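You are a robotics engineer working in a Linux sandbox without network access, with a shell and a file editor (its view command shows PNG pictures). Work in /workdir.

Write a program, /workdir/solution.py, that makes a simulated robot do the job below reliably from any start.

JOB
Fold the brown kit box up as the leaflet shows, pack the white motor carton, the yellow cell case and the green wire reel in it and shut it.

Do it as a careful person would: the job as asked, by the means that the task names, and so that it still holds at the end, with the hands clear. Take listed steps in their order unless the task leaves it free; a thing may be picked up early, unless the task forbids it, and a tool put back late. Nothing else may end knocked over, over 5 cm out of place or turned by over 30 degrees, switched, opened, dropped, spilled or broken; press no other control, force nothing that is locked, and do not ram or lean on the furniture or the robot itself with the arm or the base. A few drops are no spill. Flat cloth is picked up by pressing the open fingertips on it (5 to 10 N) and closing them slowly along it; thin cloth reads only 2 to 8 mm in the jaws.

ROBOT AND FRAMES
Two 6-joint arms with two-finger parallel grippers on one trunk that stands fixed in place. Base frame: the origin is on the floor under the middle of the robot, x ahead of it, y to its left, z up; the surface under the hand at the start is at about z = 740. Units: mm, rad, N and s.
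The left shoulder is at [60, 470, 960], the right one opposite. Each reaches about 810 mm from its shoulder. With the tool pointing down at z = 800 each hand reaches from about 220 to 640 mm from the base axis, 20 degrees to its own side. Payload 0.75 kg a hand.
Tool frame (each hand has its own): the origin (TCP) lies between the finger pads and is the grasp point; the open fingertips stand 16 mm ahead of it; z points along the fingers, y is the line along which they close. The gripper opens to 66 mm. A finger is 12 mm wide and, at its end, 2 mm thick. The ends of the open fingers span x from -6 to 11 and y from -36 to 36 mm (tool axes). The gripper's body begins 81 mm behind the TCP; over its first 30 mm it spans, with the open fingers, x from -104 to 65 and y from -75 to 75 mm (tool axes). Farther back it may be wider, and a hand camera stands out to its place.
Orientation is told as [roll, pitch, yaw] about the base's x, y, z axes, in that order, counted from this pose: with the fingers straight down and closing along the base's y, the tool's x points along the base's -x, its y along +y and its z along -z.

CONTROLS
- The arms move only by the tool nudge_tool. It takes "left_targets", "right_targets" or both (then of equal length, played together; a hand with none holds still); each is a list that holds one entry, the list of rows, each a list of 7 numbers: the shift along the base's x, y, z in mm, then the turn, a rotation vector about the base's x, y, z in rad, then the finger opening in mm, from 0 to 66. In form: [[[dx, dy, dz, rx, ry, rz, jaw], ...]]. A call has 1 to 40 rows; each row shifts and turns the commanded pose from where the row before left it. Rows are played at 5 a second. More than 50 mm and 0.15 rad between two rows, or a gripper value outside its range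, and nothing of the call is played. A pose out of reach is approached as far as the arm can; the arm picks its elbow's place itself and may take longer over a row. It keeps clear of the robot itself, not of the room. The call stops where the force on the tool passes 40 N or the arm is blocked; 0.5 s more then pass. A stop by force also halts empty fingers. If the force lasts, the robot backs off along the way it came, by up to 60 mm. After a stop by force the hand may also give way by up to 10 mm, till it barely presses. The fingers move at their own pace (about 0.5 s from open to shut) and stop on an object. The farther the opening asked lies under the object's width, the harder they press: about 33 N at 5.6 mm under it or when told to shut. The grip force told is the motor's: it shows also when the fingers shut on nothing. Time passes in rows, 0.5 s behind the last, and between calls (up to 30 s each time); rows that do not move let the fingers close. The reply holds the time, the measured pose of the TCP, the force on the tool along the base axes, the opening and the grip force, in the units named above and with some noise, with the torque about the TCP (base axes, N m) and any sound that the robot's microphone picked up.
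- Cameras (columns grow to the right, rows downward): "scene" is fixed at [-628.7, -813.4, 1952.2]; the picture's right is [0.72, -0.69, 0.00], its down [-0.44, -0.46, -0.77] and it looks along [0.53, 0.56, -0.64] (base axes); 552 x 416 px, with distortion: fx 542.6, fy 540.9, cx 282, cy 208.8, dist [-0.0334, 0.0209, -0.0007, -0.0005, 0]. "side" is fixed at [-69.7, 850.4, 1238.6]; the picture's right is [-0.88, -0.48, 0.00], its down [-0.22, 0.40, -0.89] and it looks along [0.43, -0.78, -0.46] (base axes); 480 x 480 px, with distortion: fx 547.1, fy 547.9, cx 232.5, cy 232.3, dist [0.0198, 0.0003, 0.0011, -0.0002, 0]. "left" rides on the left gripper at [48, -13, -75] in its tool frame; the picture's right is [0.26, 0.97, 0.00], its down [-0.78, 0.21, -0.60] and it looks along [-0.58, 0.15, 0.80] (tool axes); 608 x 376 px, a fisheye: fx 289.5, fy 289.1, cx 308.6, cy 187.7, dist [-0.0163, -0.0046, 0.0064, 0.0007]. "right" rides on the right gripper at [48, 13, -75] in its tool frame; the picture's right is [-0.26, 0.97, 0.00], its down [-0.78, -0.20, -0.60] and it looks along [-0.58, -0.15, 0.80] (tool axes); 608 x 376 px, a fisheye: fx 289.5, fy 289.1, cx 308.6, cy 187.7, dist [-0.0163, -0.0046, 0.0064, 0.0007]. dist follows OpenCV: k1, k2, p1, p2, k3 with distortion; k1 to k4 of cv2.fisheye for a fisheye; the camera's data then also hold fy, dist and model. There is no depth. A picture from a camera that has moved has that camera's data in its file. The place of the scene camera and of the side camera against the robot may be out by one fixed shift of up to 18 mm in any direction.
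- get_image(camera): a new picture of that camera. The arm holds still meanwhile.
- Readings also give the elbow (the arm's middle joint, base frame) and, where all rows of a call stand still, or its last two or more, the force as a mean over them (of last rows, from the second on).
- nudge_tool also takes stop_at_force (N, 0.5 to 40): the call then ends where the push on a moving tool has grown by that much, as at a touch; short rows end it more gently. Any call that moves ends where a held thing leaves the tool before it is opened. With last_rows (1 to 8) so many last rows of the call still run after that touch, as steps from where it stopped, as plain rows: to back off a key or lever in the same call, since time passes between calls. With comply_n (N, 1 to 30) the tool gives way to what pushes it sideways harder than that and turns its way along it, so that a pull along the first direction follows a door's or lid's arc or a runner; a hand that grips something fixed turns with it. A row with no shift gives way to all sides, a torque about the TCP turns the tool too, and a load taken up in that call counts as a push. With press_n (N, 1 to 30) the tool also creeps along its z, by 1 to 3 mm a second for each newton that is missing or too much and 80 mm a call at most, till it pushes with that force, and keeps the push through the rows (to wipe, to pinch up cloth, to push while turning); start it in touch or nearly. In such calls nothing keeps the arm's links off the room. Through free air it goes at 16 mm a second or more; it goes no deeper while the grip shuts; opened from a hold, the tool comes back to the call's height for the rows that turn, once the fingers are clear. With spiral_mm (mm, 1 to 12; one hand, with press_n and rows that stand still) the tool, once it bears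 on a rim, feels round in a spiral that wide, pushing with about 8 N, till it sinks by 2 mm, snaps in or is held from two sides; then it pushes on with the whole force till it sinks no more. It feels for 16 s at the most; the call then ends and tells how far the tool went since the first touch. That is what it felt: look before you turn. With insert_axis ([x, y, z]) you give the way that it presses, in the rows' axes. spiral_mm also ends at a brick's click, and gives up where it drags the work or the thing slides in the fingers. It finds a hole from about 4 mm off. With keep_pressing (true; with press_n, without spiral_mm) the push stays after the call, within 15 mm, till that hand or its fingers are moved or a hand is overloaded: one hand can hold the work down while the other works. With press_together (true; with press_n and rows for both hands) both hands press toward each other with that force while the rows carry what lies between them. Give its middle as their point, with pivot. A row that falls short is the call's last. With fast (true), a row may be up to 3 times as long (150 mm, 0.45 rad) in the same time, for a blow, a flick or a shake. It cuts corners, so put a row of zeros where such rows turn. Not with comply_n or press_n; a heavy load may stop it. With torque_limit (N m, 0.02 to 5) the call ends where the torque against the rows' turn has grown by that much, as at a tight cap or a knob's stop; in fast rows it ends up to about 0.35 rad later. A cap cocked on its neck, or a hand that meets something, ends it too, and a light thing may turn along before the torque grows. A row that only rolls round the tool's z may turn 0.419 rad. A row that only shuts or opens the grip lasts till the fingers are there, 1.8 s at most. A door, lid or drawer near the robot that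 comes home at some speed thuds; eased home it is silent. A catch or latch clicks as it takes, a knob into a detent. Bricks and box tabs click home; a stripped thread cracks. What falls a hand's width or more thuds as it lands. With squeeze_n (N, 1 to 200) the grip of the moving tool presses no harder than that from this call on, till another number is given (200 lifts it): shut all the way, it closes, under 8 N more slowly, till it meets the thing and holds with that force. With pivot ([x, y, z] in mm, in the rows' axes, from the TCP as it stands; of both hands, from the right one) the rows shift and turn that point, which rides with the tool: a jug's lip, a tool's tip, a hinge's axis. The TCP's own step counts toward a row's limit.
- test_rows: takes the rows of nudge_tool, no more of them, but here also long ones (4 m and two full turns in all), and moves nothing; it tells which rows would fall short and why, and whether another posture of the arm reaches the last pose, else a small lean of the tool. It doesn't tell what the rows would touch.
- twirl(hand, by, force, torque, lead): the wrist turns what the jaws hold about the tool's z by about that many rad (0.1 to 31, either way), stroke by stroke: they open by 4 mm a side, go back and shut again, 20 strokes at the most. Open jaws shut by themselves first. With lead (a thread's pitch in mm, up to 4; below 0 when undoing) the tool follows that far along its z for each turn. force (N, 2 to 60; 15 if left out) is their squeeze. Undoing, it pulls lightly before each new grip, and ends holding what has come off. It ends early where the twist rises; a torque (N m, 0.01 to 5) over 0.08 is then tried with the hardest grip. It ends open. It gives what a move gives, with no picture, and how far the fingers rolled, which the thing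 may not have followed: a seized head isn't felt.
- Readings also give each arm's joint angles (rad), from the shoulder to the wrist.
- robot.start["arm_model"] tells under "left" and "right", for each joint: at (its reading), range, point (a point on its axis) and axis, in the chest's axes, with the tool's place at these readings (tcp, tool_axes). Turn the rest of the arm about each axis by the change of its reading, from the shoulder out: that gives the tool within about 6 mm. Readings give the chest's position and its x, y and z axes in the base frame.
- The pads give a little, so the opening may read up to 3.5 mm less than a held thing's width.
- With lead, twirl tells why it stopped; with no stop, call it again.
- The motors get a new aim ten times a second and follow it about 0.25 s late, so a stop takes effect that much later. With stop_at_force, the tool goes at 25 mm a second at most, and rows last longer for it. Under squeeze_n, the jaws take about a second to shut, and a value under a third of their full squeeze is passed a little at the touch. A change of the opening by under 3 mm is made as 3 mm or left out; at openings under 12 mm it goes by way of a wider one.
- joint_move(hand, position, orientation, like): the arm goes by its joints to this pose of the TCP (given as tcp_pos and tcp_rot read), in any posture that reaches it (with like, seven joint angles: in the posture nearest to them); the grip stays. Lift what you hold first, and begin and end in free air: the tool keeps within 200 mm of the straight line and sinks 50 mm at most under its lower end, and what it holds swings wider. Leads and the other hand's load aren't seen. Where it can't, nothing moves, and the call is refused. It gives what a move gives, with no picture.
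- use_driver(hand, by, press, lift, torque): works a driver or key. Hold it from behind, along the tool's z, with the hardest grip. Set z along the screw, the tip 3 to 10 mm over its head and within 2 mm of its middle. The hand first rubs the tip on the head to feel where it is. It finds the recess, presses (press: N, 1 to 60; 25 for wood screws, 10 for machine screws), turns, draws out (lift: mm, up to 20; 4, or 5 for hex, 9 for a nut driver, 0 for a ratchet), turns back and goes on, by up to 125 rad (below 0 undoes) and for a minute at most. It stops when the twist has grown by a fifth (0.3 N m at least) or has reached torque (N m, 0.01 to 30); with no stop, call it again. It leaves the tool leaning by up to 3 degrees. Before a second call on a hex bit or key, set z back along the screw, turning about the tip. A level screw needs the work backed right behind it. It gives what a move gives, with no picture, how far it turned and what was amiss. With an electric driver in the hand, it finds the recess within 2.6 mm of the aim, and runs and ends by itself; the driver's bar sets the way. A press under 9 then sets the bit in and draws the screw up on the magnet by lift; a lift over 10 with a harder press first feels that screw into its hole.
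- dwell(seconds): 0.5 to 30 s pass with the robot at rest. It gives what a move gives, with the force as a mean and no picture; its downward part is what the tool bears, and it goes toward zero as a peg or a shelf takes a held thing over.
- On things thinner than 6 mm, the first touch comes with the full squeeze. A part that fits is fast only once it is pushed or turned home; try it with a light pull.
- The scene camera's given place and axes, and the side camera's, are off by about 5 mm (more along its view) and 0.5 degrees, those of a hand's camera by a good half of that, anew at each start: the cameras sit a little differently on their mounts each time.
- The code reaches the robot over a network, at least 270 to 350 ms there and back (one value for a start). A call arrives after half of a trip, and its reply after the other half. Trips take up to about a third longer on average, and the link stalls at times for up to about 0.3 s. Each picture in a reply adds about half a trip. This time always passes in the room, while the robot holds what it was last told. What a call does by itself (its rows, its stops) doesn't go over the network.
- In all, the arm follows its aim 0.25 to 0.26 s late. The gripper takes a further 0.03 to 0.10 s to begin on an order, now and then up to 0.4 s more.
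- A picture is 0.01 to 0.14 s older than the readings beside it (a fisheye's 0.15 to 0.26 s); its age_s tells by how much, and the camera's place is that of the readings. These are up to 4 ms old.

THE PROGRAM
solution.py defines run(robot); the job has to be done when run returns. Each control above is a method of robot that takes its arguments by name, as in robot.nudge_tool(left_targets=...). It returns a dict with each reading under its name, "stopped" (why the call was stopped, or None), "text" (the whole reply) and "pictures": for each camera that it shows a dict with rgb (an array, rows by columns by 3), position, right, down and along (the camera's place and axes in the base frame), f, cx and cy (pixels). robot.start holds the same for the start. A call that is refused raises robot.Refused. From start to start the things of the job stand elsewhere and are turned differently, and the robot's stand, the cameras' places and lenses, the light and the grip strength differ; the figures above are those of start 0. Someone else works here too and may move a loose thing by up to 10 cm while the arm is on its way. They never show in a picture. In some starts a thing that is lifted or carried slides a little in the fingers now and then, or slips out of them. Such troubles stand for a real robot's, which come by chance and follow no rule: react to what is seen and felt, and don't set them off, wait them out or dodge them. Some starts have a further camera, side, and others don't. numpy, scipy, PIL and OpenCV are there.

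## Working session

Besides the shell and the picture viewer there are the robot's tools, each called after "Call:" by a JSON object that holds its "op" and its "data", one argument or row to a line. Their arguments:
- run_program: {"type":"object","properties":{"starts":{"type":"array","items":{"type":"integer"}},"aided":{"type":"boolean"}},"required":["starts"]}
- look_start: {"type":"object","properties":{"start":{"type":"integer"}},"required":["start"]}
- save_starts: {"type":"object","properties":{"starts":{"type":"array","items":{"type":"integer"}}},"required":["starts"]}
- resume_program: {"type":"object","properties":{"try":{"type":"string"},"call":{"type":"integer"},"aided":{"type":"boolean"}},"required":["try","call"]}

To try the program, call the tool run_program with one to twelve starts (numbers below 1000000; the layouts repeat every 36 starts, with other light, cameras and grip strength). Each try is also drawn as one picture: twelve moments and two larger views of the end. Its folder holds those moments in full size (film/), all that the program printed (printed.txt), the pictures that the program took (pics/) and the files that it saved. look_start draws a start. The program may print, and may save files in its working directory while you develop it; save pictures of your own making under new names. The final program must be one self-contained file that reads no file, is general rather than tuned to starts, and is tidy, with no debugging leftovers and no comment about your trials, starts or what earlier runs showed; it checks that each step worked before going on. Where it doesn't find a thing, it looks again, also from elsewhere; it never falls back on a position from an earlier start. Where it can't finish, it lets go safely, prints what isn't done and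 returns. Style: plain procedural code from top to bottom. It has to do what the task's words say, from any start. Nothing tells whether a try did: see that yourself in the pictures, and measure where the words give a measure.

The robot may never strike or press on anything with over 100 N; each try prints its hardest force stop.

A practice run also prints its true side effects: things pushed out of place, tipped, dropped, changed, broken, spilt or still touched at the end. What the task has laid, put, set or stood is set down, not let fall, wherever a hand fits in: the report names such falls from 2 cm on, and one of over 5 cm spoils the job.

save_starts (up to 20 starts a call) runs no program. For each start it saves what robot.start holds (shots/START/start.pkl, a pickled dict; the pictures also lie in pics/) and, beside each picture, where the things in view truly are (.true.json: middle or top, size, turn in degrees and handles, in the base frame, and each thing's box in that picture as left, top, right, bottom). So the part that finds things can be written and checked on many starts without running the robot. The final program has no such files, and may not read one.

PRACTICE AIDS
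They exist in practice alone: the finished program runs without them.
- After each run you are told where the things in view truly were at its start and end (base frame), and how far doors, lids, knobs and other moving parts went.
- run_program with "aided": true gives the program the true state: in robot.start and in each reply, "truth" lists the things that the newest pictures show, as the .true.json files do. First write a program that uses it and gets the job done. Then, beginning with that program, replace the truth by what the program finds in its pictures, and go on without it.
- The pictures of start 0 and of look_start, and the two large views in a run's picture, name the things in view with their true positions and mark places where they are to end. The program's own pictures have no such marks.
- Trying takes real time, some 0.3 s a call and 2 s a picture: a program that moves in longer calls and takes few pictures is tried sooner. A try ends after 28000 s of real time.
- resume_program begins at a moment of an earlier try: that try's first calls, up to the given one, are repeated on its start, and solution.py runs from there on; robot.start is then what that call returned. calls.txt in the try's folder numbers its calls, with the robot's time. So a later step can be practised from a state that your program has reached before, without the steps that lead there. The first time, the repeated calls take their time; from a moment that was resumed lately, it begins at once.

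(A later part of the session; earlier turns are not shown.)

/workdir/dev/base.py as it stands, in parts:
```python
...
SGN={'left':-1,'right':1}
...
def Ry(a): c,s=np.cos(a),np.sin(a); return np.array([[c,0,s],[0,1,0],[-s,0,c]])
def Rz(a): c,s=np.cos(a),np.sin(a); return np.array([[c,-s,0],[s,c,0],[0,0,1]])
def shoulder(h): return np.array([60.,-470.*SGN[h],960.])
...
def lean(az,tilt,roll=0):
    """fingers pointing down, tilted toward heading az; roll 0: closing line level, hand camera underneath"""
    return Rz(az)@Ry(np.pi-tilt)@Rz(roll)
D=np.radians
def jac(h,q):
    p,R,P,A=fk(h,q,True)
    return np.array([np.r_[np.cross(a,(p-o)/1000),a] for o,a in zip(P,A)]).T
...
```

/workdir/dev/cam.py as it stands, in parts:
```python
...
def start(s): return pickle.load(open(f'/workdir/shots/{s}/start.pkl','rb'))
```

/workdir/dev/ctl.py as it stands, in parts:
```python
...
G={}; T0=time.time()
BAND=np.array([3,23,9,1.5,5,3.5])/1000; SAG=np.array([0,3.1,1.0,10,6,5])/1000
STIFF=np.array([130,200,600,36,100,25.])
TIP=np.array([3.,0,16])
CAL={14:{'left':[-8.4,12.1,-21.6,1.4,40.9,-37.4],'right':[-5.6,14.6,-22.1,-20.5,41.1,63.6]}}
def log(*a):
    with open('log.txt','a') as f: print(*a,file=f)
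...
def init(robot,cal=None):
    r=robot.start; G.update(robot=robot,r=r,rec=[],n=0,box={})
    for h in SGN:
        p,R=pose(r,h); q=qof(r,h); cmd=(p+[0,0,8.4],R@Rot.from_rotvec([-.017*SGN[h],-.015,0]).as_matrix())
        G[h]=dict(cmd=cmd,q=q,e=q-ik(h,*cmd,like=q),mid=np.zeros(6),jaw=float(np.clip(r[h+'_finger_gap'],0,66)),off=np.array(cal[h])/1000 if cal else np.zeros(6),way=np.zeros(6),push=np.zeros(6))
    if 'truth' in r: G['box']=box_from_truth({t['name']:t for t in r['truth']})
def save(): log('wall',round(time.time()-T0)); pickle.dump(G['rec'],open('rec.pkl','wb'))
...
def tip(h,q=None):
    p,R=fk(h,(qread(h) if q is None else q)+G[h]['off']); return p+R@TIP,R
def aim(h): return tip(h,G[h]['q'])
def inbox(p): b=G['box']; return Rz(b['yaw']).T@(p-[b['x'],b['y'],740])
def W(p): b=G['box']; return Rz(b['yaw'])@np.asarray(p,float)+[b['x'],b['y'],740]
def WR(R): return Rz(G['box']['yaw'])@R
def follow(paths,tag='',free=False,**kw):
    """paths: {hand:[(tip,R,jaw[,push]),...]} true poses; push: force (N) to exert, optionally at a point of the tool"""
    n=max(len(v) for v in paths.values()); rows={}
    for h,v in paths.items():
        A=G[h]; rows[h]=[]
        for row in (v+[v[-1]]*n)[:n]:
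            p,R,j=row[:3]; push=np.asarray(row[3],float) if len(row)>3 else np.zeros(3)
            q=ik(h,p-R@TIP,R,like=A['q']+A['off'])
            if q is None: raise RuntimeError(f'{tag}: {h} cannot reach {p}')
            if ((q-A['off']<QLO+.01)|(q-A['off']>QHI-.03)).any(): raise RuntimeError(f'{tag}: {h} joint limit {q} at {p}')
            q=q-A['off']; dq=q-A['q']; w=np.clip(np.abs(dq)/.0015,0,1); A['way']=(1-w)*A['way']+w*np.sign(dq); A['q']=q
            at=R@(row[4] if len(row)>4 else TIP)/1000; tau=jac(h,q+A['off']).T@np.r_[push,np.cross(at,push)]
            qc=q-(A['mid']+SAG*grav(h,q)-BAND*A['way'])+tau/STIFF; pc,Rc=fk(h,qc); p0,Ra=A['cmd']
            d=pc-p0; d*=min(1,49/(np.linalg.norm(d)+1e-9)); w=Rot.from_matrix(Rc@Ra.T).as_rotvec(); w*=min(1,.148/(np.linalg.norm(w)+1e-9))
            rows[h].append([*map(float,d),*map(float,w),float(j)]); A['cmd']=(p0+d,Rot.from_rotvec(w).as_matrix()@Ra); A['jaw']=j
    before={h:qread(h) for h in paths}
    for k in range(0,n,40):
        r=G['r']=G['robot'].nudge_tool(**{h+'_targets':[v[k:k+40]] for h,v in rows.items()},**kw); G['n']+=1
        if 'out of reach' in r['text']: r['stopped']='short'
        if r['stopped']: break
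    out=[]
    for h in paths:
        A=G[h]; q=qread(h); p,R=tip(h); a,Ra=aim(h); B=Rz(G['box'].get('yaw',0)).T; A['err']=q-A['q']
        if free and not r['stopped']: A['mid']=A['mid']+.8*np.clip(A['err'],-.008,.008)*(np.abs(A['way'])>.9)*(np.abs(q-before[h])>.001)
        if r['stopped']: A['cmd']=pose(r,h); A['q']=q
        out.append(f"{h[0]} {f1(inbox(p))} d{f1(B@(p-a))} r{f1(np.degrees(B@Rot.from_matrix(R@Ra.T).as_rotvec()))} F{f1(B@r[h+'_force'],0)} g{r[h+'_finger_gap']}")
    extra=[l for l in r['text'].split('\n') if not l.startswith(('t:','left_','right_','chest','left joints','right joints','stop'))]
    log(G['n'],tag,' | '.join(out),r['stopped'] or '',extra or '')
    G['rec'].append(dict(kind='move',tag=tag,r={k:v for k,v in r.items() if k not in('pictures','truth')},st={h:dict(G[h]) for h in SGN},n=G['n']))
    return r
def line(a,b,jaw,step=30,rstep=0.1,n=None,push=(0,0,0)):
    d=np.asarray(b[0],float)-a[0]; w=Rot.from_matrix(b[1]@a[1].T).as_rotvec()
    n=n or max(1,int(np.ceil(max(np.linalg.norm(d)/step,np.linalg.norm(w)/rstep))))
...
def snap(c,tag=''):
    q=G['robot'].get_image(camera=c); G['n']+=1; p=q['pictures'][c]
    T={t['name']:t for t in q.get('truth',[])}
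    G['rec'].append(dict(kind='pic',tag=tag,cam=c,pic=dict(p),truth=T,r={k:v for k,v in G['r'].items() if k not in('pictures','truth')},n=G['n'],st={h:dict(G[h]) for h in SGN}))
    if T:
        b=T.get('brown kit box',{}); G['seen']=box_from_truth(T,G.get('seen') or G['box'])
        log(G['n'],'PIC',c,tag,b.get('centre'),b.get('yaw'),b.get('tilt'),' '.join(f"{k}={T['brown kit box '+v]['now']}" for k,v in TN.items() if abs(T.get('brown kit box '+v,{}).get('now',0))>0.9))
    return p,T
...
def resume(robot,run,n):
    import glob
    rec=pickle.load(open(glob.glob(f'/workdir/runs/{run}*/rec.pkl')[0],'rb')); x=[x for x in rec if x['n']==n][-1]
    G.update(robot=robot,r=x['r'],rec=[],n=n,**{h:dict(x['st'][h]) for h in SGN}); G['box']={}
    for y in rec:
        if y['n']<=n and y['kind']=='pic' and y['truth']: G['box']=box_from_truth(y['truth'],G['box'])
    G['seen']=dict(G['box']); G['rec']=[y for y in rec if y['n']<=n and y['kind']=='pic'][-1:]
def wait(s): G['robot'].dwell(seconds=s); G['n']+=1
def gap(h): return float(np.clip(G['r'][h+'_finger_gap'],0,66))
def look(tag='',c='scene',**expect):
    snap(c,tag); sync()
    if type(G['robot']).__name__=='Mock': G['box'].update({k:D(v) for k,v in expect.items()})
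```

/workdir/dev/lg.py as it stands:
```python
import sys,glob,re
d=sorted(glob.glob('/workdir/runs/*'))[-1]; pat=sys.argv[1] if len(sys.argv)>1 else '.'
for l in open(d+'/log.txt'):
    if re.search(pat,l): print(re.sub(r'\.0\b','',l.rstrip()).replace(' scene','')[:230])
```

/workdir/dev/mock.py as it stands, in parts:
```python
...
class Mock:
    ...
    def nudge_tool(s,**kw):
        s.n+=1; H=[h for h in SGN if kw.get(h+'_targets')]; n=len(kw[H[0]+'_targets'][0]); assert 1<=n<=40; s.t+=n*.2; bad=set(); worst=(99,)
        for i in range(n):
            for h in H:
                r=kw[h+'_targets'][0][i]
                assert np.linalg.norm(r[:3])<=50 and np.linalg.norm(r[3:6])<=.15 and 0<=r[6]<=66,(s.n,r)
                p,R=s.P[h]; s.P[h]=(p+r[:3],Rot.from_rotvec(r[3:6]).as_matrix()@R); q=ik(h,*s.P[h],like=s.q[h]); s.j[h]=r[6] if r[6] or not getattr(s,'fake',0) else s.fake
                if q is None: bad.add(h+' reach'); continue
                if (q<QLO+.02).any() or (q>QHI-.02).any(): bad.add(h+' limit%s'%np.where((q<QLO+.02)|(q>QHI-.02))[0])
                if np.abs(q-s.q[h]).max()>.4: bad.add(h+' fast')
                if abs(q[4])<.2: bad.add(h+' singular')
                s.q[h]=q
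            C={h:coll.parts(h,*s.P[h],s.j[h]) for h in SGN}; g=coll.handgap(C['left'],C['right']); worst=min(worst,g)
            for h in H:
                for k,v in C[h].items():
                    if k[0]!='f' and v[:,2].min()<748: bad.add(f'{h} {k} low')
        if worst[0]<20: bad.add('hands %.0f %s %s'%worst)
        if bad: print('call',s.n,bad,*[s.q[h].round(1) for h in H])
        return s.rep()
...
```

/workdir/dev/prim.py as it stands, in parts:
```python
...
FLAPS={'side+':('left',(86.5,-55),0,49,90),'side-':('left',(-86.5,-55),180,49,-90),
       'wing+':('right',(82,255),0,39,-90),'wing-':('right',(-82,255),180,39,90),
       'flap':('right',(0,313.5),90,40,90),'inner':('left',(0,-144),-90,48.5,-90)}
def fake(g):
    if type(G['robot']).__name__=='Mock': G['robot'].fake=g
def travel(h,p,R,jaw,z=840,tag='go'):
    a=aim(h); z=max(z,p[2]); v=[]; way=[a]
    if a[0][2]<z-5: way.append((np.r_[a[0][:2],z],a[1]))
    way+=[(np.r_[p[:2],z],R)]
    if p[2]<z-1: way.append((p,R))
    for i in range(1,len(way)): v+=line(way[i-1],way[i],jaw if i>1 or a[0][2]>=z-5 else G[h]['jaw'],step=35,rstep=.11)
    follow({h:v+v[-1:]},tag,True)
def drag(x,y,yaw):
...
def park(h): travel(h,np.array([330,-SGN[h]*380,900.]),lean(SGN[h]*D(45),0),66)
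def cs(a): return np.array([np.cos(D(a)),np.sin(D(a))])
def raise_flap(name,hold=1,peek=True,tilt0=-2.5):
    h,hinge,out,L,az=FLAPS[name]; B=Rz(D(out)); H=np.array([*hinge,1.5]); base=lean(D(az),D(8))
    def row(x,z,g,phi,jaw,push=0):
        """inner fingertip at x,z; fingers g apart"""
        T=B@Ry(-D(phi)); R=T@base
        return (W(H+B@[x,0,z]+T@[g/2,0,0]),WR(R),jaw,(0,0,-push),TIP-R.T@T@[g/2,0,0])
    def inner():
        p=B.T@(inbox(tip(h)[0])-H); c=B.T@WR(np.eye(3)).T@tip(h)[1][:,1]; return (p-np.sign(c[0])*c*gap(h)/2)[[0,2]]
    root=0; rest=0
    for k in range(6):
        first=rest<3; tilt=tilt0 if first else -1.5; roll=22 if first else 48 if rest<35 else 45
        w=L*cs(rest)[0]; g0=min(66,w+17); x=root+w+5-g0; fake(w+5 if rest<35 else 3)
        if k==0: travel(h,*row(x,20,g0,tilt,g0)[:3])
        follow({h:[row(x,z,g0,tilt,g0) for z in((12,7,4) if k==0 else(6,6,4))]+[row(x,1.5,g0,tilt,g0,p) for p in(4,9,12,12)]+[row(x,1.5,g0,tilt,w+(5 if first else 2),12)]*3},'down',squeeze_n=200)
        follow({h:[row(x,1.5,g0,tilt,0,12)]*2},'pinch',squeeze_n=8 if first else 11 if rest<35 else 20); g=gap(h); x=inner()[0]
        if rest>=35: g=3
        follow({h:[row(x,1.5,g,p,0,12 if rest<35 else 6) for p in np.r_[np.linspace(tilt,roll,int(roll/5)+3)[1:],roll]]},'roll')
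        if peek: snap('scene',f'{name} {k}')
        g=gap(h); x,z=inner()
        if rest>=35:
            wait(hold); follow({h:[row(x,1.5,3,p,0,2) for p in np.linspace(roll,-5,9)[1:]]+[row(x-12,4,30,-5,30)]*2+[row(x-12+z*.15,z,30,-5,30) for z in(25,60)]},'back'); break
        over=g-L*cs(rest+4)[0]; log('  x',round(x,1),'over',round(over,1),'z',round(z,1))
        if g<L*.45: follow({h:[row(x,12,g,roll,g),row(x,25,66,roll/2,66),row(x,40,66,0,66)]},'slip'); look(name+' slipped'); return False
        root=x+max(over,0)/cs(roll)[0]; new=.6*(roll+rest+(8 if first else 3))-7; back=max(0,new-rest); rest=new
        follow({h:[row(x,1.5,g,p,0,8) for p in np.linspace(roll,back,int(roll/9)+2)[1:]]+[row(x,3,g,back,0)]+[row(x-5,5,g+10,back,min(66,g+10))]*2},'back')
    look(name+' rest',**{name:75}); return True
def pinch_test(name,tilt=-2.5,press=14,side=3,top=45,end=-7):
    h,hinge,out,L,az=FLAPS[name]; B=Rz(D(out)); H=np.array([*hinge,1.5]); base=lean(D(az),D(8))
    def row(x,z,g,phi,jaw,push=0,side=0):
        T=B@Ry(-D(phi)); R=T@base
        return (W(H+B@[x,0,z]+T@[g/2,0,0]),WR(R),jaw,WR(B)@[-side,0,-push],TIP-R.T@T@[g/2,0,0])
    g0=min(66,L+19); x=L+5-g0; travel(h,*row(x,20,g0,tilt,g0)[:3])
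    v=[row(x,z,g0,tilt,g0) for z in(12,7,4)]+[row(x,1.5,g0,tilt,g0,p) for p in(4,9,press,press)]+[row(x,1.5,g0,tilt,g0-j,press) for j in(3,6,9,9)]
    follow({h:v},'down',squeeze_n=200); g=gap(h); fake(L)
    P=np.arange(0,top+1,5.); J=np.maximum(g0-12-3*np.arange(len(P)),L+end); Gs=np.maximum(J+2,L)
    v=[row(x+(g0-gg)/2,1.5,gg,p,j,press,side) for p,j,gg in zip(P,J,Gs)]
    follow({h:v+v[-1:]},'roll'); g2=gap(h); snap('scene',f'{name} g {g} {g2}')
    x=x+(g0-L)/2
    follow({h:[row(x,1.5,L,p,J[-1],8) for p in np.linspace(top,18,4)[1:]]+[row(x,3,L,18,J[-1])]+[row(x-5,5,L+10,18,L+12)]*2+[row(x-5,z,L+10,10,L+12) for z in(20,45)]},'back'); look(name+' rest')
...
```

View /workdir/m.png

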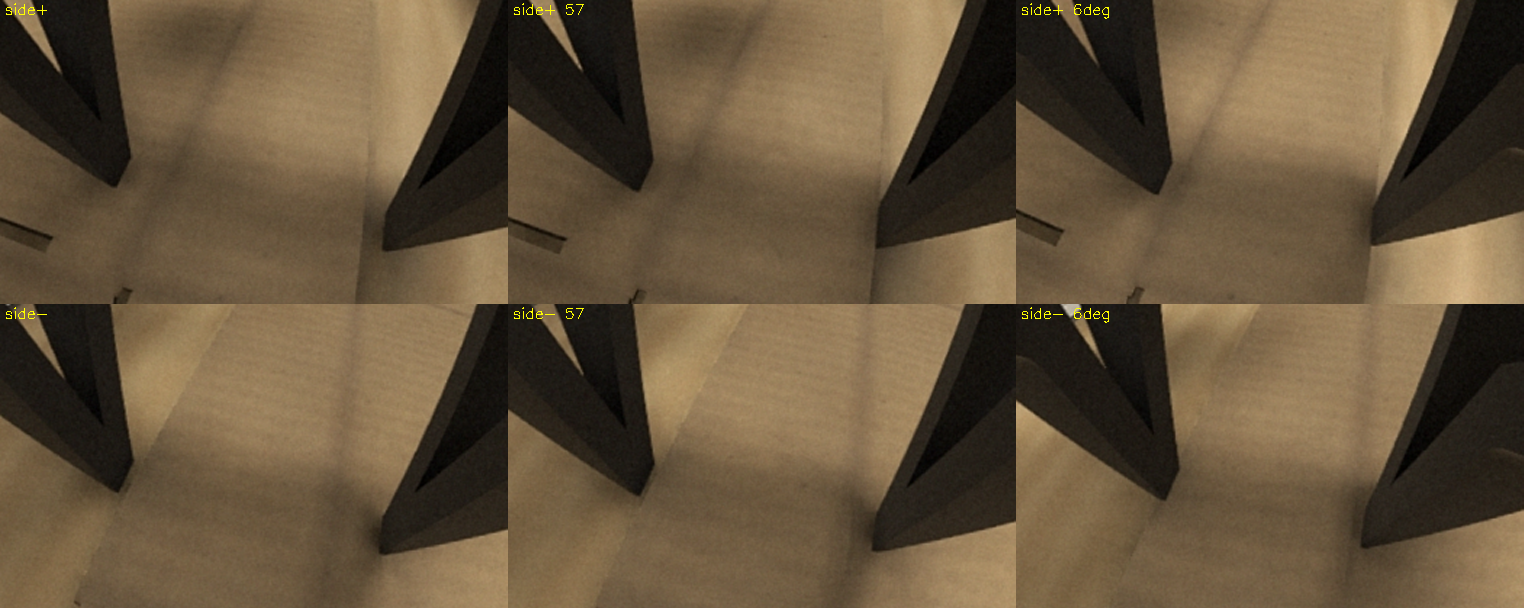

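```bash
cd /workdir; cat >> dev/prim.py <<'E'
def sweep_test(name,S,press,ln=8,d=10,top=8):
    h,hinge,out,L,az=FLAPS[name]; B=Rz(D(out)); H=np.array([*hinge,1.5]); base=lean(D(az),D(ln)); g=L+d
    def row(x,z,phi,jaw,push=0,g=g):
        T=B@Ry(-D(phi)); R=T@base
        return (W(H+B@[x,0,z]+T@[g/2,0,0]),WR(R),jaw,(0,0,-push))
    travel(h,*row(-d+7,14,-5,g)[:3],z=770)
    follow({h:[row(-d+7,z,-5,g) for z in(9,6,4)]+[row(-d+7,3.7,-5,g,2)]+[row(-d+x,3.7,-5,g,2) for x in(4,1,-2,-4,-4)]+[row(-d-4,1.5,-2.5,g,p) for p in(4,8,press,press)]},'x',squeeze_n=200)
    o=[]
    def note():
        p,R=tip(h); c=WR(B).T@R[:,1]; c*=np.sign(c[0]); snap('scene'); o.append(f"[{np.degrees(c[2]):.1f} z{p[2]-740:.1f} g{gap(h):.1f} a{np.degrees(G['seen'].get(name,0)):.1f}]")
    note(); follow({h:[row(-d-4,1.5,-2.5,0,press)]*2},'x',squeeze_n=S); note()
    follow({h:[row(-d-4,1.5,p,0,press) for p in(-1,1,1)]},'x'); note()
    follow({h:[row(-d-4,1.5,p,0,press) for p in(4,top,top)]},'x'); note()
    log('SW',name,S,press,ln,*o)
    follow({h:[row(-d-4,z,2,66) for z in(4,10,20)]},'x',squeeze_n=200); look()
E
cat > solution.py <<'E'
import sys; sys.path.insert(0,'/workdir/dev')
from prim import *
def run(robot):
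    resume(robot,'023',14) if robot.start['t']>0 else init(robot,CAL[14])
    try: main()
    finally: save()
def main():
    for S,P,ln in((6,12,8),(10,12,8),(15,12,8),(22,12,8),(10,6,8),(15,6,8),(15,12,2),(22,12,2)):
        for n in('side+','side-'): sweep_test(n,S,P,ln)
E
python dev/mock.py 14 023 14 | tail -5
```

```text
ok 176 calls 109.7999999999999
```

Call:
{"op": "resume_program", "data": {
  "try": "023_start14",
  "call": 14,
  "aided": true
}}

```text
start 14: the program ran to its end; ended at 276 s after 176 calls; force stops 0; side effects: kit box right side is still touched; picture: runs/027_start14/film.png
truly, at the start (base frame, mm): brown kit box middle [398.0, -18.0, 741.0], turned 173.0 degrees; white motor carton middle [512.0, 276.0, 755.0], turned -154.0 degrees; brown kit box inside top [398.0, -20.0, 743.0], turned 173.0 degrees; yellow cell case middle [334.0, -409.0, 751.0], turned -22.0 degrees; green wire reel middle [361.0, 366.0, 754.0], turned 20.0 degrees; brown kit box back wall middle [385.0, -133.0, 741.0], turned to -0.0 degrees (shut 90.0, open 0.0); brown kit box right back ear middle [274.0, -120.0, 741.0], turned to 0.0 degrees (shut 90.0, open 0.0); brown kit box right front ear middle [301.0, 111.0, 741.0], turned to -0.0 degrees (shut 90.0, open 0.0); brown kit box inner wall middle [418.0, 153.0, 741.0], turned to 0.0 degrees (shut 90.0, open 0.0); brown kit box wall top middle [415.0, 125.0, 741.0], turned to -0.0 degrees (shut 90.0, open 0.0); brown kit box front wall middle [411.0, 98.0, 741.0], turned to -0.0 degrees (shut 90.0, open 0.0); brown kit box lid middle [372.0, -244.0, 741.0], turned to 0.0 degrees (shut 90.0, open 0.0); brown kit box right lid wing middle [271.0, -235.0, 741.0], turned to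 0.0 degrees (shut 90.0, open 0.0); brown kit box right side middle [288.0, -5.0, 741.0], turned to 0.0 degrees (shut 90.0, open 0.0); brown kit box left back ear middle [495.0, -146.0, 741.0], turned to 0.0 degrees (shut 90.0, open 0.0); brown kit box left lid wing middle [472.0, -259.0, 741.0], turned to 0.0 degrees (shut 90.0, open 0.0)
truly, at the end (base frame, mm): brown kit box middle [235.0, 5.0, 742.0], turned -159.0 degrees; white motor carton middle [513.0, 276.0, 755.0], turned -154.0 degrees; brown kit box inside top [235.0, 3.0, 743.0], turned -159.0 degrees; yellow cell case middle [334.0, -409.0, 751.0], turned -22.0 degrees; green wire reel middle [361.0, 366.0, 754.0], turned 20.0 degrees; brown kit box left side middle [338.0, 45.0, 742.0], turned to 0.4 degrees (shut 90.0, open 0.0); brown kit box left front ear middle [296.0, 154.0, 742.0], turned to 0.4 degrees (shut 90.0, open 0.0); brown kit box front wall middle [193.0, 113.0, 742.0], turned to 0.1 degrees (shut 90.0, open 0.0); brown kit box wall top middle [182.0, 139.0, 742.0], turned to 0.1 degrees (shut 90.0, open 0.0); brown kit box inner wall middle [172.0, 164.0, 742.0], turned to 0.0 degrees (shut 90.0, open 0.0); brown kit box left back ear middle [380.0, -63.0, 742.0], turned to 0.5 degrees (shut 90.0, open 0.0); brown kit box lid flap middle [356.0, -306.0, 742.0], turned to 0.1 degrees (shut 90.0, open 0.0); brown kit box back wall middle [277.0, -104.0, 742.0], turned to -0.1 degrees (shut 90.0, open 0.0); brown kit box right side middle [131.0, -36.0, 741.0], turned to -0.6 degrees (shut 90.0, open 0.0); brown kit box right front ear middle [89.0, 74.0, 741.0], turned to 0.0 degrees (shut 90.0, open 0.0); brown kit box right lid wing middle [224.0, -247.0, 742.0], turned to 0.3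 degrees (shut 90.0, open 0.0)
truly, parts that move: brown kit box back wall turns from 90 (shut) to 0 (open) degrees: -0 at the start, -0.1 to -0 on the way, -0.1 at the end; brown kit box right back ear turns from 90 (shut) to 0 (open) degrees: 0 at the start, 0 to 0.2 on the way, 0.2 at the end; brown kit box right front ear turns from 90 (shut) to 0 (open) degrees: -0 at the start, -0 to 0.2 on the way, 0 at the end; brown kit box inner wall turns from 90 (shut) to 0 (open) degrees: 0 at the start, 0 to 0 on the way, 0 at the end; brown kit box wall top turns from 90 (shut) to 0 (open) degrees: -0 at the start, -0 to 0.2 on the way, 0.1 at the end; brown kit box front wall turns from 90 (shut) to 0 (open) degrees: -0 at the start, -0 to 0.2 on the way, 0.1 at the end; brown kit box lid turns from 90 (shut) to 0 (open) degrees: 0 at the start, 0 to 0.1 on the way, 0 at the end; brown kit box right lid wing turns from 90 (shut) to 0 (open) degrees: 0 at the start, 0 to 0.3 on the way, 0.3 at the end
```

```bash
cd /workdir; python dev/lg.py 'SW|stop|wall|force|reach' | cut -c1-170
```

```text
SW side+ 6 12 8 [-2.5 z0.5 g58.9 a0.3] [-2.2 z0.6 g58.5 a0.5] [1.1 z2.1 g58.5 a4.5] [7.5 z5.8 g58.1 a12.1]
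SW side- 6 12 8 [-2.2 z0.8 g59.3 a0] [-2.3 z0.6 g50.9 a0.1] [0.7 z2.2 g50.5 a3.4] [7.6 z5.6 g50.5 a10.4]
SW side+ 10 12 8 [-2.4 z0.4 g59.3 a0.8] [-2.3 z0.4 g58.9 a0.9] [1.1 z2.3 g58.5 a5] [7.9 z5.7 g58.1 a13.3]
SW side- 10 12 8 [-2.2 z0.7 g59.3 a0] [-2.1 z2 g4.9 a-0.1] [0.9 z2 g0 a-0.1] [7.6 z2 g0 a-0.1]
59 go l [101.5 -53.5 30.5] d[-11.4 1.5 17.6] r[0.4 -0.2 0.1] F[-4 8 -5] g58.9 short ["left hand out of reach, approached as far as the arm can: row 9 (row 9: the arm woul
60 x l [103.5 -52.4 30] d[1.6 2.6 28.3] r[0.9 2.6 0] F[-3 7 -2] g58.9 short ["left hand out of reach, approached as far as the arm can: row 1 (row 1: the arm would meet t
62 x l [102.2 -53.6 13.2] d[0.2 1.4 11.5] r[0.6 1.1 -0.1] F[3 -6 2] g18.6 short ["left hand out of reach, approached as far as the arm can: row 1 (row 1: the arm would me
64 x l [101.2 -53.9 12.4] d[-0.8 1.1 8.9] r[0.4 4.6 0.2] F[2 -5 3] g0 short ["left hand out of reach, approached as far as the arm can: row 1 (row 1: the arm would meet t
66 x l [101.1 -53.7 12.3] d[-0.6 1.3 5.2] r[0.4 11.6 0.2] F[3 -4 3] g0 short ["left hand out of reach, approached as far as the arm can: row 1 (row 1: the arm would meet 
SW side+ 15 12 8 [-5.1 z30 g58.9 a0.1] [-3.6 z13.2 g18.6 a0.1] [-3.6 z12.4 g0 a0.1] [-3.6 z12.3 g0 a0.1]
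SW side- 15 12 8 [-2.2 z0.8 g58.5 a0] [-2 z2.1 g0 a-0.1] [0.8 z2.1 g0 a-0.1] [7.8 z2.5 g0 a-0.1]
81 go l [60.6 -45.4 33] d[-52.3 9.6 20.1] r[1.1 -0.3 -0.9] F[-3 7 -4] g58.9 short ["left hand out of reach, approached as far as the arm can: row 8 (row 8: the arm would 
82 x l [62.5 -45 32.6] d[-39.4 10 30.9] r[1.4 2.2 -0.9] F[-3 8 -3] g58.9 short ["left hand out of reach, approached as far as the arm can: row 1 (row 1: the arm would mee
84 x l [62.7 -45.6 32.5] d[-39.3 9.4 30.8] r[1.2 2.5 -0.8] F[-2 7 -3] g0 short ["left hand out of reach, approached as far as the arm can: row 1 (row 1: the arm would mee
86 x l [88.4 -50.7 19.6] d[-13.5 4.3 16.1] r[0.4 2.8 -0.3] F[-1 2 2] g0 short ["left hand out of reach, approached as far as the arm can: row 1 (row 1: the arm would meet
88 x l [89.5 -51.6 18.5] d[-12.3 3.4 11.4] r[0.3 9.6 -0.3] F[-0 3 3] g0 short ["left hand out of reach, approached as far as the arm can: row 1 (row 1: the arm would meet
SW side+ 22 12 8 [-4.7 z32.6 g58.9 a0.1] [-5 z32.5 g0 a0.1] [-1.8 z19.6 g0 a0.1] [-1.6 z18.5 g0 a0.1]
90 x l [68.4 -51.4 19.6] d[-33.6 3.6 -3] r[1.3 4.6 1.1] F[-23 7 2] g59.7 short ["left hand out of reach, approached as far as the arm can: row 1 (row 1: the arm would mee
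SW side- 22 12 8 [-2.7 z3.3 g59.3 a-0] [-3.1 z2.3 g0 a0] [-0.2 z1.8 g0 a0] [6.9 z2.2 g0 a0]
103 go l [43.3 -55 27.2] d[-69.5 0 14.3] r[-0.9 -1.7 -2.5] F[-2 9 -5] g58.5 short ["left hand out of reach, approached as far as the arm can: row 6 (row 6: the arm would 
104 x l [45.9 -55.6 26.3] d[-56.1 -0.6 24.6] r[-0.6 1 -2.5] F[-2 8 -4] g58.5 short ["left hand out of reach, approached as far as the arm can: row 1 (row 1: the arm would
106 x l [46.4 -55.9 26.8] d[-55.6 -0.9 25.1] r[-0.6 1 -2.2] F[-1 7 -4] g0 short ["left hand out of reach, approached as far as the arm can: row 1 (row 1: the arm would me
108 x l [72.2 -49.9 23.4] d[-29.7 5.1 19.8] r[1 3.6 -1.1] F[-1 3 4] g0 short ["left hand out of reach, approached as far as the arm can: row 1 (row 1: the arm would meet 
110 x l [73.1 -51.2 22.2] d[-28.6 3.8 15.1] r[0.9 10.6 -1] F[-1 3 1] g0 short ["left hand out of reach, approached as far as the arm can: row 1 (row 1: the arm would meet
SW side+ 10 6 8 [-3.5 z26.3 g58.5 a0.1] [-3.5 z26.8 g0 a0.1] [-2.6 z23.4 g0 a0.1] [-2.6 z22.2 g0 a0.1]
112 x l [51.9 -51.2 24] d[-50 3.8 1.5] r[1.4 5.6 0.1] F[-22 5 7] g60 short ["left hand out of reach, approached as far as the arm can: row 1 (row 1: the arm would meet th
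SW side- 10 6 8 [-2.6 z3.7 g58.5 a-0] [-2.9 z2.4 g0 a0] [-0 z1.9 g0 a-0] [6.8 z2.3 g0 a0]
125 go l [13.7 -54.3 28.4] d[-99.2 0.7 15.4] r[-0.5 -1.9 -3.2] F[-2 9 -3] g58.9 short ["left hand out of reach, approached as far as the arm can: row 6 (row 6: the arm wo
126 x l [16.7 -54 27.8] d[-85.3 1 26.1] r[-0.2 0.8 -3.1] F[-1 8 -4] g58.9 short ["left hand out of reach, approached as far as the arm can: row 1 (row 1: the arm would me
128 x l [16.7 -54.9 28.1] d[-85.3 0.1 26.3] r[-0.4 0.9 -2.8] F[-1 6 -4] g17.1 short ["left hand out of reach, approached as far as the arm can: row 1 (row 1: the arm woul
130 x l [42.3 -50.8 27] d[-59.7 4.2 23.4] r[0.5 3.8 -1.2] F[-1 5 1] g0 short ["left hand out of reach, approached as far as the arm can: row 1 (row 1: the arm would meet 
132 x l [42.7 -51.1 26.8] d[-59 3.9 19.7] r[0.5 10.6 -1.2] F[-1 4 1] g0 short ["left hand out of reach, approached as far as the arm can: row 1 (row 1: the arm would meet
SW side+ 15 6 8 [-3.3 z27.8 g58.9 a0.1] [-3.4 z28.1 g17.1 a0.1] [-2.8 z27 g0 a0.1] [-2.7 z26.8 g0 a0.1]
134 x l [23.7 -51.6 28.6] d[-78.3 3.4 6] r[0.6 5.4 -0.4] F[-18 5 -0] g60.8 short ["left hand out of reach, approached as far as the arm can: row 1 (row 1: the arm would m
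SW side- 15 6 8 [-2.6 z3.7 g59.7 a-0] [-2.7 z2.3 g0 a0] [0.5 z1.8 g0 a-0] [7.5 z2.4 g0 a0]
147 go l [-3.1 -53.1 32.1] d[-116 1.9 19.2] r[3.3 -1.5 -2] F[-2 0 -3] g58.9 short ["left hand out of reach, approached as far as the arm can: row 5 (row 5: the arm would 
148 x l [0.2 -53.8 32.1] d[-101.8 1.2 30.4] r[3 1 -1.8] F[-0 -2 -3] g58.9 short ["left hand out of reach, approached as far as the arm can: row 1 (row 1: the arm would me
150 x l [0.4 -53.8 33] d[-101.6 1.2 31.2] r[2.9 1.1 -1.8] F[-1 -1 -1] g23.9 short ["left hand out of reach, approached as far as the arm can: row 1 (row 1: the arm would 
152 x l [26.2 -51.4 29.2] d[-75.8 3.6 25.7] r[1.5 4 -0.6] F[-1 -9 2] g0 short ["left hand out of reach, approached as far as the arm can: row 1 (row 1: the arm would meet
154 x l [26.3 -50.9 29.1] d[-75.4 4.1 22] r[1.4 11 -0.5] F[-2 -7 2] g0 short ["left hand out of reach, approached as far as the arm can: row 1 (row 1: the arm would meet 
SW side+ 15 12 2 [-3.5 z32.1 g58.9 a0.1] [-3.7 z33 g23.9 a0.1] [-3.1 z29.2 g0 a0.1] [-3 z29.1 g0 a0.1]
156 x l [8.2 -50.7 30.2] d[-93.8 4.3 7.6] r[1.3 6 -0.9] F[-14 -4 6] g61.9 short ["left hand out of reach, approached as far as the arm can: row 1 (row 1: the arm would me
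SW side- 15 12 2 [-2.3 z-0.6 g58.9 a-0] [-2 z0.8 g0 a0] [1 z0.7 g0 a-0.1] [8 z1.3 g0 a-0.1]
169 go l [-25.5 -47.8 31.2] d[-138.4 7.2 18.3] r[0.2 -1.7 -0.1] F[1 10 -4] g58.9 short ["left hand out of reach, approached as far as the arm can: row 4 (row 4: the arm w
170 x l [-22.6 -47 31.5] d[-124.5 8 29.8] r[0.4 1.1 0.1] F[-1 9 -4] g58.9 short ["left hand out of reach, approached as far as the arm can: row 1 (row 1: the arm would me
172 x l [-22.3 -47.4 31.2] d[-124.3 7.6 29.5] r[0.5 1.3 -0] F[-0 8 -4] g0 short ["left hand out of reach, approached as far as the arm can: row 1 (row 1: the arm would me
174 x l [2.8 -46.4 31.2] d[-99.2 8.6 27.7] r[0.7 4.1 -0] F[0 -4 0] g0 short ["left hand out of reach, approached as far as the arm can: row 1 (row 1: the arm would meet t
176 x l [3 -46 31.4] d[-98.7 9 24.3] r[0.8 11.1 0] F[-1 -4 2] g0 short ["left hand out of reach, approached as far as the arm can: row 1 (row 1: the arm would meet the ro
SW side+ 22 12 2 [-3.6 z31.5 g58.9 a-0.6] [-3.8 z31.2 g0 a-0.6] [-3.1 z31.2 g0 a-0.6] [-3.1 z31.4 g0 a-0.6]
178 x l [-18.6 -44.8 32.8] d[-120.6 10.2 10.3] r[0.9 6 -0.5] F[-18 -3 5] g61.2 short ["left hand out of reach, approached as far as the arm can: row 1 (row 1: the arm wou
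SW side- 22 12 2 [-2.8 z2.8 g58.1 a-0] [-2.6 z2.1 g0 a-0] [0.4 z1 g0 a-0] [7.5 z1.7 g0 a0]
wall 132
```

```bash
cd /workdir; python - <<'E'
s=open('dev/ctl.py').read()
old=s[s.index("            q=q-A['off']; dq="):s.index("            qc=q-")]
new="""            q=q-A['off']; at=R@(row[4] if len(row)>4 else TIP)/1000; tau=jac(h,q+A['off']).T@np.r_[push,np.cross(at,push)]
            more=push-A.get('f',0); A['f']=push; dq=q-A['q']+.25*jac(h,q+A['off']).T@np.r_[more,np.cross(at,more)]/STIFF
            w=np.clip(np.abs(dq)/.0015,0,1); A['way']=(1-w)*A['way']+w*np.sign(dq); A['q']=q
"""
s=s.replace(old,new)
s=s.replace("st={h:dict(G[h]) for h in SGN},n=G['n']))\n    return r\ndef line","st={h:dict(G[h]) for h in SGN},n=G['n']))\n    if r['stopped'] and ('body' in r['text'] or r['stopped']=='short'): raise RuntimeError('short')\n    return r\ndef line")
open('dev/ctl.py','w').write(s)
s=open('dev/prim.py').read()
s=s[:s.index('def pinch_test')]+'''def sweep_test(name,S,press,bias=0,ln=8,d=11,top=7):
    h,hinge,out,L,az=FLAPS[name]; B=Rz(D(out)); H=np.array([*hinge,1.5]); base=lean(D(az),D(ln)); g=L+d
    def row(x,z,phi,jaw,push=0,g=g):
        T=B@Ry(-D(phi+bias)); R=T@base
        return (W(H+B@[x,0,z]+T@[g/2,0,0]),WR(R),jaw,(0,0,-push))
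    travel(h,*row(-d+3,14,-4.5,66)[:3],z=770)
    follow({h:[row(-d+3,z,-4.5,66) for z in(9,6,4)]+[row(-d+3,3.2,-4.5,66,2)]+[row(-d+x,3.2,-4.5,j,2) for x,j in((1,63),(-1,g),(-3,g),(-3,g))]},'x',squeeze_n=200)
    o=[]
    def note():
        p,R=tip(h); c=WR(B).T@R[:,1]; c*=np.sign(c[0]); snap('scene'); o.append(f"[{np.degrees(c[2]):.1f} z{p[2]-740:.1f} g{gap(h):.1f} F{G['r'][h+'_force'][2]:.0f} a{np.degrees(G['seen'].get(name,0)):.1f}]")
    follow({h:[row(-d-3,1.5,t,j,p) for t,j,p in((-3,g,6),(-2.3,g,press),(-2,L-6,press),(-2,L-6,press),(-2,L-6,press))]},'x',squeeze_n=S); note()
    follow({h:[row(-d-3,1.5,p,L-6,press) for p in(-1,1,4,top,top)]},'x'); note()
    log('SW',name,S,press,bias,*o,round(G['seen']['x']))
    follow({h:[row(-d-3,1.5,1,L-6,5),row(-d-3,4,0,L-6)]+[row(-d-3,z,0,66) for z in(7,12,20)]},'x',squeeze_n=200); look()
'''
open('dev/prim.py','w').write(s)
E
cat > solution.py <<'E'
import sys; sys.path.insert(0,'/workdir/dev')
from prim import *
def run(robot):
    resume(robot,'023',14) if robot.start['t']>0 else init(robot,CAL[14])
    try: main()
    except RuntimeError as e: log('stop',e)
    finally: save()
def main():
    for S,P,b in((7,14,0),(10,14,0),(8,14,-1),(8,14,1),(13,14,0),(8,14,-2),(8,14,2)):
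        for n in('side+','side-'): sweep_test(n,S,P,b)
E
python dev/mock.py 14 023 14 | tail -5
```

```text
ok 112 calls 93.39999999999998
```

Call:
{"op": "resume_program", "data": {
  "try": "023_start14",
  "call": 14,
  "aided": true
}}

```text
start 14: the program ran to its end; ended at 169 s after 81 calls; force stops 0; side effects: none; picture: runs/028_start14/film.png
truly, at the start (base frame, mm): brown kit box middle [398.0, -18.0, 741.0], turned 173.0 degrees; white motor carton middle [512.0, 276.0, 755.0], turned -154.0 degrees; brown kit box inside top [398.0, -20.0, 743.0], turned 173.0 degrees; yellow cell case middle [334.0, -409.0, 751.0], turned -22.0 degrees; green wire reel middle [361.0, 366.0, 754.0], turned 20.0 degrees; brown kit box back wall middle [385.0, -133.0, 741.0], turned to -0.0 degrees (shut 90.0, open 0.0); brown kit box right back ear middle [274.0, -120.0, 741.0], turned to 0.0 degrees (shut 90.0, open 0.0); brown kit box right front ear middle [301.0, 111.0, 741.0], turned to -0.0 degrees (shut 90.0, open 0.0); brown kit box inner wall middle [418.0, 153.0, 741.0], turned to 0.0 degrees (shut 90.0, open 0.0); brown kit box wall top middle [415.0, 125.0, 741.0], turned to -0.0 degrees (shut 90.0, open 0.0); brown kit box front wall middle [411.0, 98.0, 741.0], turned to -0.0 degrees (shut 90.0, open 0.0); brown kit box lid middle [372.0, -244.0, 741.0], turned to 0.0 degrees (shut 90.0, open 0.0); brown kit box right lid wing middle [271.0, -235.0, 741.0], turned to 0.0 degrees (shut 90.0, open 0.0); brown kit box right side middle [288.0, -5.0, 741.0], turned to 0.0 degrees (shut 90.0, open 0.0); brown kit box left back ear middle [495.0, -146.0, 741.0], turned to 0.0 degrees (shut 90.0, open 0.0); brown kit box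 left lid wing middle [472.0, -259.0, 741.0], turned to 0.0 degrees (shut 90.0, open 0.0)
truly, at the end (base frame, mm): brown kit box middle [376.0, 71.0, 741.0], turned -176.0 degrees; white motor carton middle [519.0, 277.0, 755.0], turned -156.0 degrees; brown kit box inside top [377.0, 69.0, 743.0], turned -176.0 degrees; yellow cell case middle [334.0, -409.0, 751.0], turned -22.0 degrees; green wire reel middle [361.0, 366.0, 754.0], turned 20.0 degrees; brown kit box right side middle [266.0, 63.0, 742.0], turned to 0.0 degrees (shut 90.0, open 0.0); brown kit box right front ear middle [257.0, 180.0, 742.0], turned to 0.2 degrees (shut 90.0, open 0.0); brown kit box front wall middle [368.0, 187.0, 742.0], turned to 0.3 degrees (shut 90.0, open 0.0); brown kit box wall top middle [366.0, 215.0, 742.0], turned to 0.0 degrees (shut 90.0, open 0.0); brown kit box inner wall middle [364.0, 242.0, 742.0], turned to -0.1 degrees (shut 90.0, open 0.0); brown kit box right back ear middle [274.0, -52.0, 742.0], turned to 0.1 degrees (shut 90.0, open 0.0); brown kit box back wall middle [385.0, -45.0, 741.0], turned to 0.0 degrees (shut 90.0, open 0.0); brown kit box lid flap middle [400.0, -262.0, 742.0], turned to 0.1 degrees (shut 90.0, open 0.0); brown kit box left side middle [487.0, 79.0, 742.0], turned to 0.0 degrees (shut 90.0, open 0.0); brown kit box left front ear middle [479.0, 196.0, 742.0], turned to 0.4 degrees (shut 90.0, open 0.0); brown kit box left back ear middle [495.0, -37.0, 742.0], turned to 0.3 degrees (shut 90.0, open 0.0)
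truly, parts that move: brown kit box back wall turns from 90 (shut) to 0 (open) degrees: -0 at the start, -0 to 0.1 on the way, 0 at the end; brown kit box right back ear turns from 90 (shut) to 0 (open) degrees: 0 at the start, 0 to 0.1 on the way, 0.1 at the end; brown kit box right front ear turns from 90 (shut) to 0 (open) degrees: -0 at the start, -0 to 0.2 on the way, 0.2 at the end; brown kit box inner wall turns from 90 (shut) to 0 (open) degrees: 0 at the start, -0.1 to 0 on the way, -0.1 at the end; brown kit box wall top turns from 90 (shut) to 0 (open) degrees: -0 at the start, -0 to 0.2 on the way, 0 at the end; brown kit box front wall turns from 90 (shut) to 0 (open) degrees: -0 at the start, -0 to 0.9 on the way, 0.3 at the end; brown kit box lid turns from 90 (shut) to 0 (open) degrees: 0 at the start, 0 to 0 on the way, 0 at the end; brown kit box right lid wing turns from 90 (shut) to 0 (open) degrees: 0 at the start, 0 to 0.3 on the way, 0.3 at the end
```

```bash
cd /workdir; python dev/lg.py 'SW|stop|wall|force|reach' | cut -c1-170 | head -24
```

```text
SW side+ 7 14 0 [-1.9 z0.8 g59.3 F16 a0.6] [7.4 z5.7 g58.9 F17 a12] 389
SW side- 7 14 0 [-1.9 z0.7 g57 F6 a0.2] [6.5 z5.2 g56.6 F6 a10.1] 390
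SW side+ 10 14 0 [-1.9 z0.6 g59.7 F19 a1.3] [7.5 z5.6 g59.3 F20 a13] 387
SW side- 10 14 0 [-1.5 z1.2 g50.2 F5 a0.9] [6.8 z4.7 g42.9 F6 a0] 383
SW side+ 8 14 -1 [-2.8 z0.1 g57.8 F18 a0.4] [6.4 z4.9 g57.4 F20 a11.4] 385
SW side- 8 14 -1 [-2.2 z0.4 g54 F6 a0.1] [6.1 z5 g53.6 F5 a9.4] 386
SW side+ 8 14 1 [-0.5 z1.3 g58.5 F18 a1.5] [7.6 z4.7 g44.1 F11 a0] 383
SW side- 8 14 1 [-0.9 z1.2 g60 F5 a0.6] [7.9 z6.1 g59.7 F8 a11.7] 381
SW side+ 13 14 0 [-2.2 z0.5 g59.7 F16 a0.7] [6.7 z5.2 g59.3 F16 a11.6] 382
SW side- 13 14 0 [-1.6 z0.8 g47.1 F6 a1] [7 z5.1 g46.7 F5 a9.6] 379
95 go l [107.9 -49.4 19.8] d[-0.4 5.6 7.7] r[0.4 0.1 0.1] F[-2 2 3] g66.1 short ["left hand out of reach, approached as far as the arm can: row 9 (row 9: the arm would me
stop short
wall 64
```

```bash
cd /workdir; python - <<'E'
s=open('dev/ctl.py').read()
old=s[s.index("            q=q-A['off']; at="):s.index("            qc=q-")]
new="""            q=q-A['off']; at=R@(row[4] if len(row)>4 else TIP)/1000; J=jac(h,q+A['off']); wrench=lambda f:J.T@np.r_[f,np.cross(at,f)]
            dq=q-A['q']+.25*wrench(push-A.get('f',0))/STIFF; A['f']=push
            w=np.clip(np.abs(dq)/.0015,0,1); A['way']=(1-w)*A['way']+w*np.sign(dq); A['q']=q
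            if push[2]<-9: push=push+[0,0,FIRM*min(0,A['way'][1])*STIFF[1]*BAND[1]/np.hypot(*(p-shoulder(h))[:2])*1000]
            tau=wrench(push)
"""
s=s.replace(old,new).replace("TIP=np.array","FIRM=.8\nTIP=np.array")
open('dev/ctl.py','w').write(s)
s=open('dev/prim.py').read()
s=s[:s.index('def raise_flap')]+'''def raise_flap(name,hold=1,peek=True,bias=0,home=None):
    h,hinge,out,L,az=FLAPS[name]; B=Rz(D(out)); H=np.array([*hinge,1.5]); base=lean(D(az),D(8))
    def row(x,z,g,phi,jaw,push=0):
        """inner fingertip at x,z; fingers g apart"""
        T=B@Ry(-D(phi+bias)); R=T@base
        return (W(H+B@[x,0,z]+T@[g/2,0,0]),WR(R),jaw,(0,0,-push),TIP-R.T@T@[g/2,0,0])
    def inner():
        p=B.T@(inbox(tip(h)[0])-H); c=B.T@WR(np.eye(3)).T@tip(h)[1][:,1]; return (p-np.sign(c[0])*c*gap(h)/2)[[0,2]]
    def slipped():
        follow({h:[(aim(h)[0]+[0,0,z],aim(h)[1],G[h]['jaw']) for z in(6,20,45)]},'slip'); look(name+' slipped'); return False
    g=L+11; travel(h,*row(-8,14,g,-4.5,min(66,g+6))[:3]); fake(g-2)
    follow({h:[row(-8,z,g,-4.5,min(66,g+6)) for z in(9,6,4)]+[row(x,3.2,g,-4.5,j,2) for x,j in((-8,g+6),(-10,g+3),(-12,g),(-14,g),(-14,g))]},'butt',squeeze_n=200)
    follow({h:[row(-14,1.5,g,-2.7,j,p) for j,p in((g,5),(g,10),(g,14),(L-8,14),(L-8,14))]+[row(-14,1.5,g,p,L-8,14) for p in(-1.5,0,2,5)]},'pinch',squeeze_n=7)
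    g=gap(h); x=inner()[0]-1
    if g<L-5: return slipped()
    follow({h:[row(x,1.5,g,p,L-10,14) for p in(8,12,16,20,24)]},'lift',squeeze_n=11); rest=0; roll=24; low=L-7
    for k in range(3):
        if peek: snap('scene',f'{name} {k} g{gap(h)}')
        g=gap(h); x,z=inner()
        if g<low: return slipped()
        d=max(g-L*cs(rest+4)[0],0)/cs(roll)[0]; root=x+d; new=.6*(roll+rest+3+np.degrees(d/L*cs(roll)[1]))-7; back=max(0,new-rest); rest=new
        w=L*cs(rest)[0]; g0=min(66,w+14); x1=root+w+6-g0; fake(w+2 if k<2 else 3)
        v=[row(x,1.5,g,p,G[h]['jaw'],10) for p in np.linspace(roll,back,int(roll/9)+2)[1:]]+[row(x,3,g,back,G[h]['jaw'])]+[row(x-(g0-g)/2,5,g0,back,g0)]*2
        v+=[row(x1,z,g0,-1.5,g0) for z in(6,5,3)]+[row(x1,1.5,g0,-1.5,g0,p) for p in(5,10,14)]
        follow({h:v},'regrip',squeeze_n=200)
        jaw=w-12 if k==0 else 0
        follow({h:[row(x1,1.5,g0,-1.5,jaw,14)]*3},'squeeze',squeeze_n=(12,12,20)[k]); g=gap(h); x=inner()[0]; roll=(48,48,45)[k]; low=jaw+3 if k==0 else 1
        if peek: log('   sq',g,round(x,1),round(rest))
        if k==2: x=x+max(0,g-3)/2*0; g=3
        follow({h:[row(x,1.5,g,p,jaw,14 if k<2 else 6) for p in np.linspace(-1.5,roll,11)[1:]]},'lever')
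    if peek: snap('scene',f'{name} over g{gap(h)}')
    wait(hold); x=inner()[0]
    follow({h:[row(x,1.5,3,p,0,2) for p in np.linspace(roll,-8,9)[1:]]},'back',squeeze_n=200)
    G['box'].update(zip('xy',(W(B@[x+1.5,0,0]))[:2]))
    if home is not None:
        b=G['box']; a=np.array([b['x'],b['y'],b['yaw']]); d=np.array(home)-a; d[2]=(d[2]+np.pi)%(2*np.pi)-np.pi; v=[]
        for t in np.r_[np.linspace(0,1,int(np.hypot(*d[:2])/10)+3)[1:],1]: b['x'],b['y'],b['yaw']=a+t*d; v.append(row(-1.5,4,3,-8,0))
        follow({h:v},'carry')
    follow({h:[row(-15+z*.17,z,30,-8,30) for z in(5,5,5,25,60)]},'off')
    look(name+' rest',**{name:75}); return True
'''
open('dev/prim.py','w').write(s)
E
cat > solution.py <<'E'
import sys; sys.path.insert(0,'/workdir/dev')
from prim import *
def run(robot):
    resume(robot,'018',7) if robot.start['t']>0 else init(robot,CAL[14])
    try: main()
    except RuntimeError as e: log('stop',e); print(e)
    finally: save()
def main():
    home=(396,75,np.pi); drag(392,75,np.pi); park('right'); look()
    for n in('side+','side-'): any(raise_flap(n,bias=t,home=home) for t in(0,-1))
    park('left')
    for n in('wing+','wing-','flap'): any(raise_flap(n,bias=t,home=home) for t in(0,-1))
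E
python dev/mock.py 14 018 7 | tail -12
```

```text
ok 58 calls 77.79999999999997
```

```bash
cd /workdir; sed -i "s/s.j\[h\]=r\[6\] if r\[6\] or not getattr(s,'fake',0) else s.fake/s.j[h]=max(r[6],getattr(s,'fake',0))/" dev/mock.py; python dev/mock.py 14 018 7 | tail -12
```

```text
call 37 {'left rail low'} [ 0.9  0.7  1.9 -1.8  0.5  0.9]
call 41 {'left rail low'} [ 0.9  0.7  1.9 -1.8  0.5  1. ]
call 45 {'left rail low'} [ 0.9  0.7  1.9 -1.8  0.5  0.9]
call 48 {'left fast'} [ 0.6  0.9  1.2  0.2  1.  -1. ]
call 82 {'right rail low', 'right fast'} [ 0.8  0.7  2.1 -2.   0.5  1.1]
call 84 {'right fast'} [ 0.6  0.8  1.5  0.2  0.8 -1.2]
call 86 {'right rail low', 'right fast'} [ 0.9  0.6  2.1 -2.   0.5  1.1]
call 88 {'right fast'} [ 0.6  0.7  1.6  0.2  0.8 -1.2]
call 90 {'right rail low', 'right fast'} [ 0.9  0.6  2.1 -2.   0.5  1.1]
call 93 {'right fast'} [ 0.6  0.7  1.5  0.3  0.9 -1.2]
ok 118 calls 150.79999999999993
```

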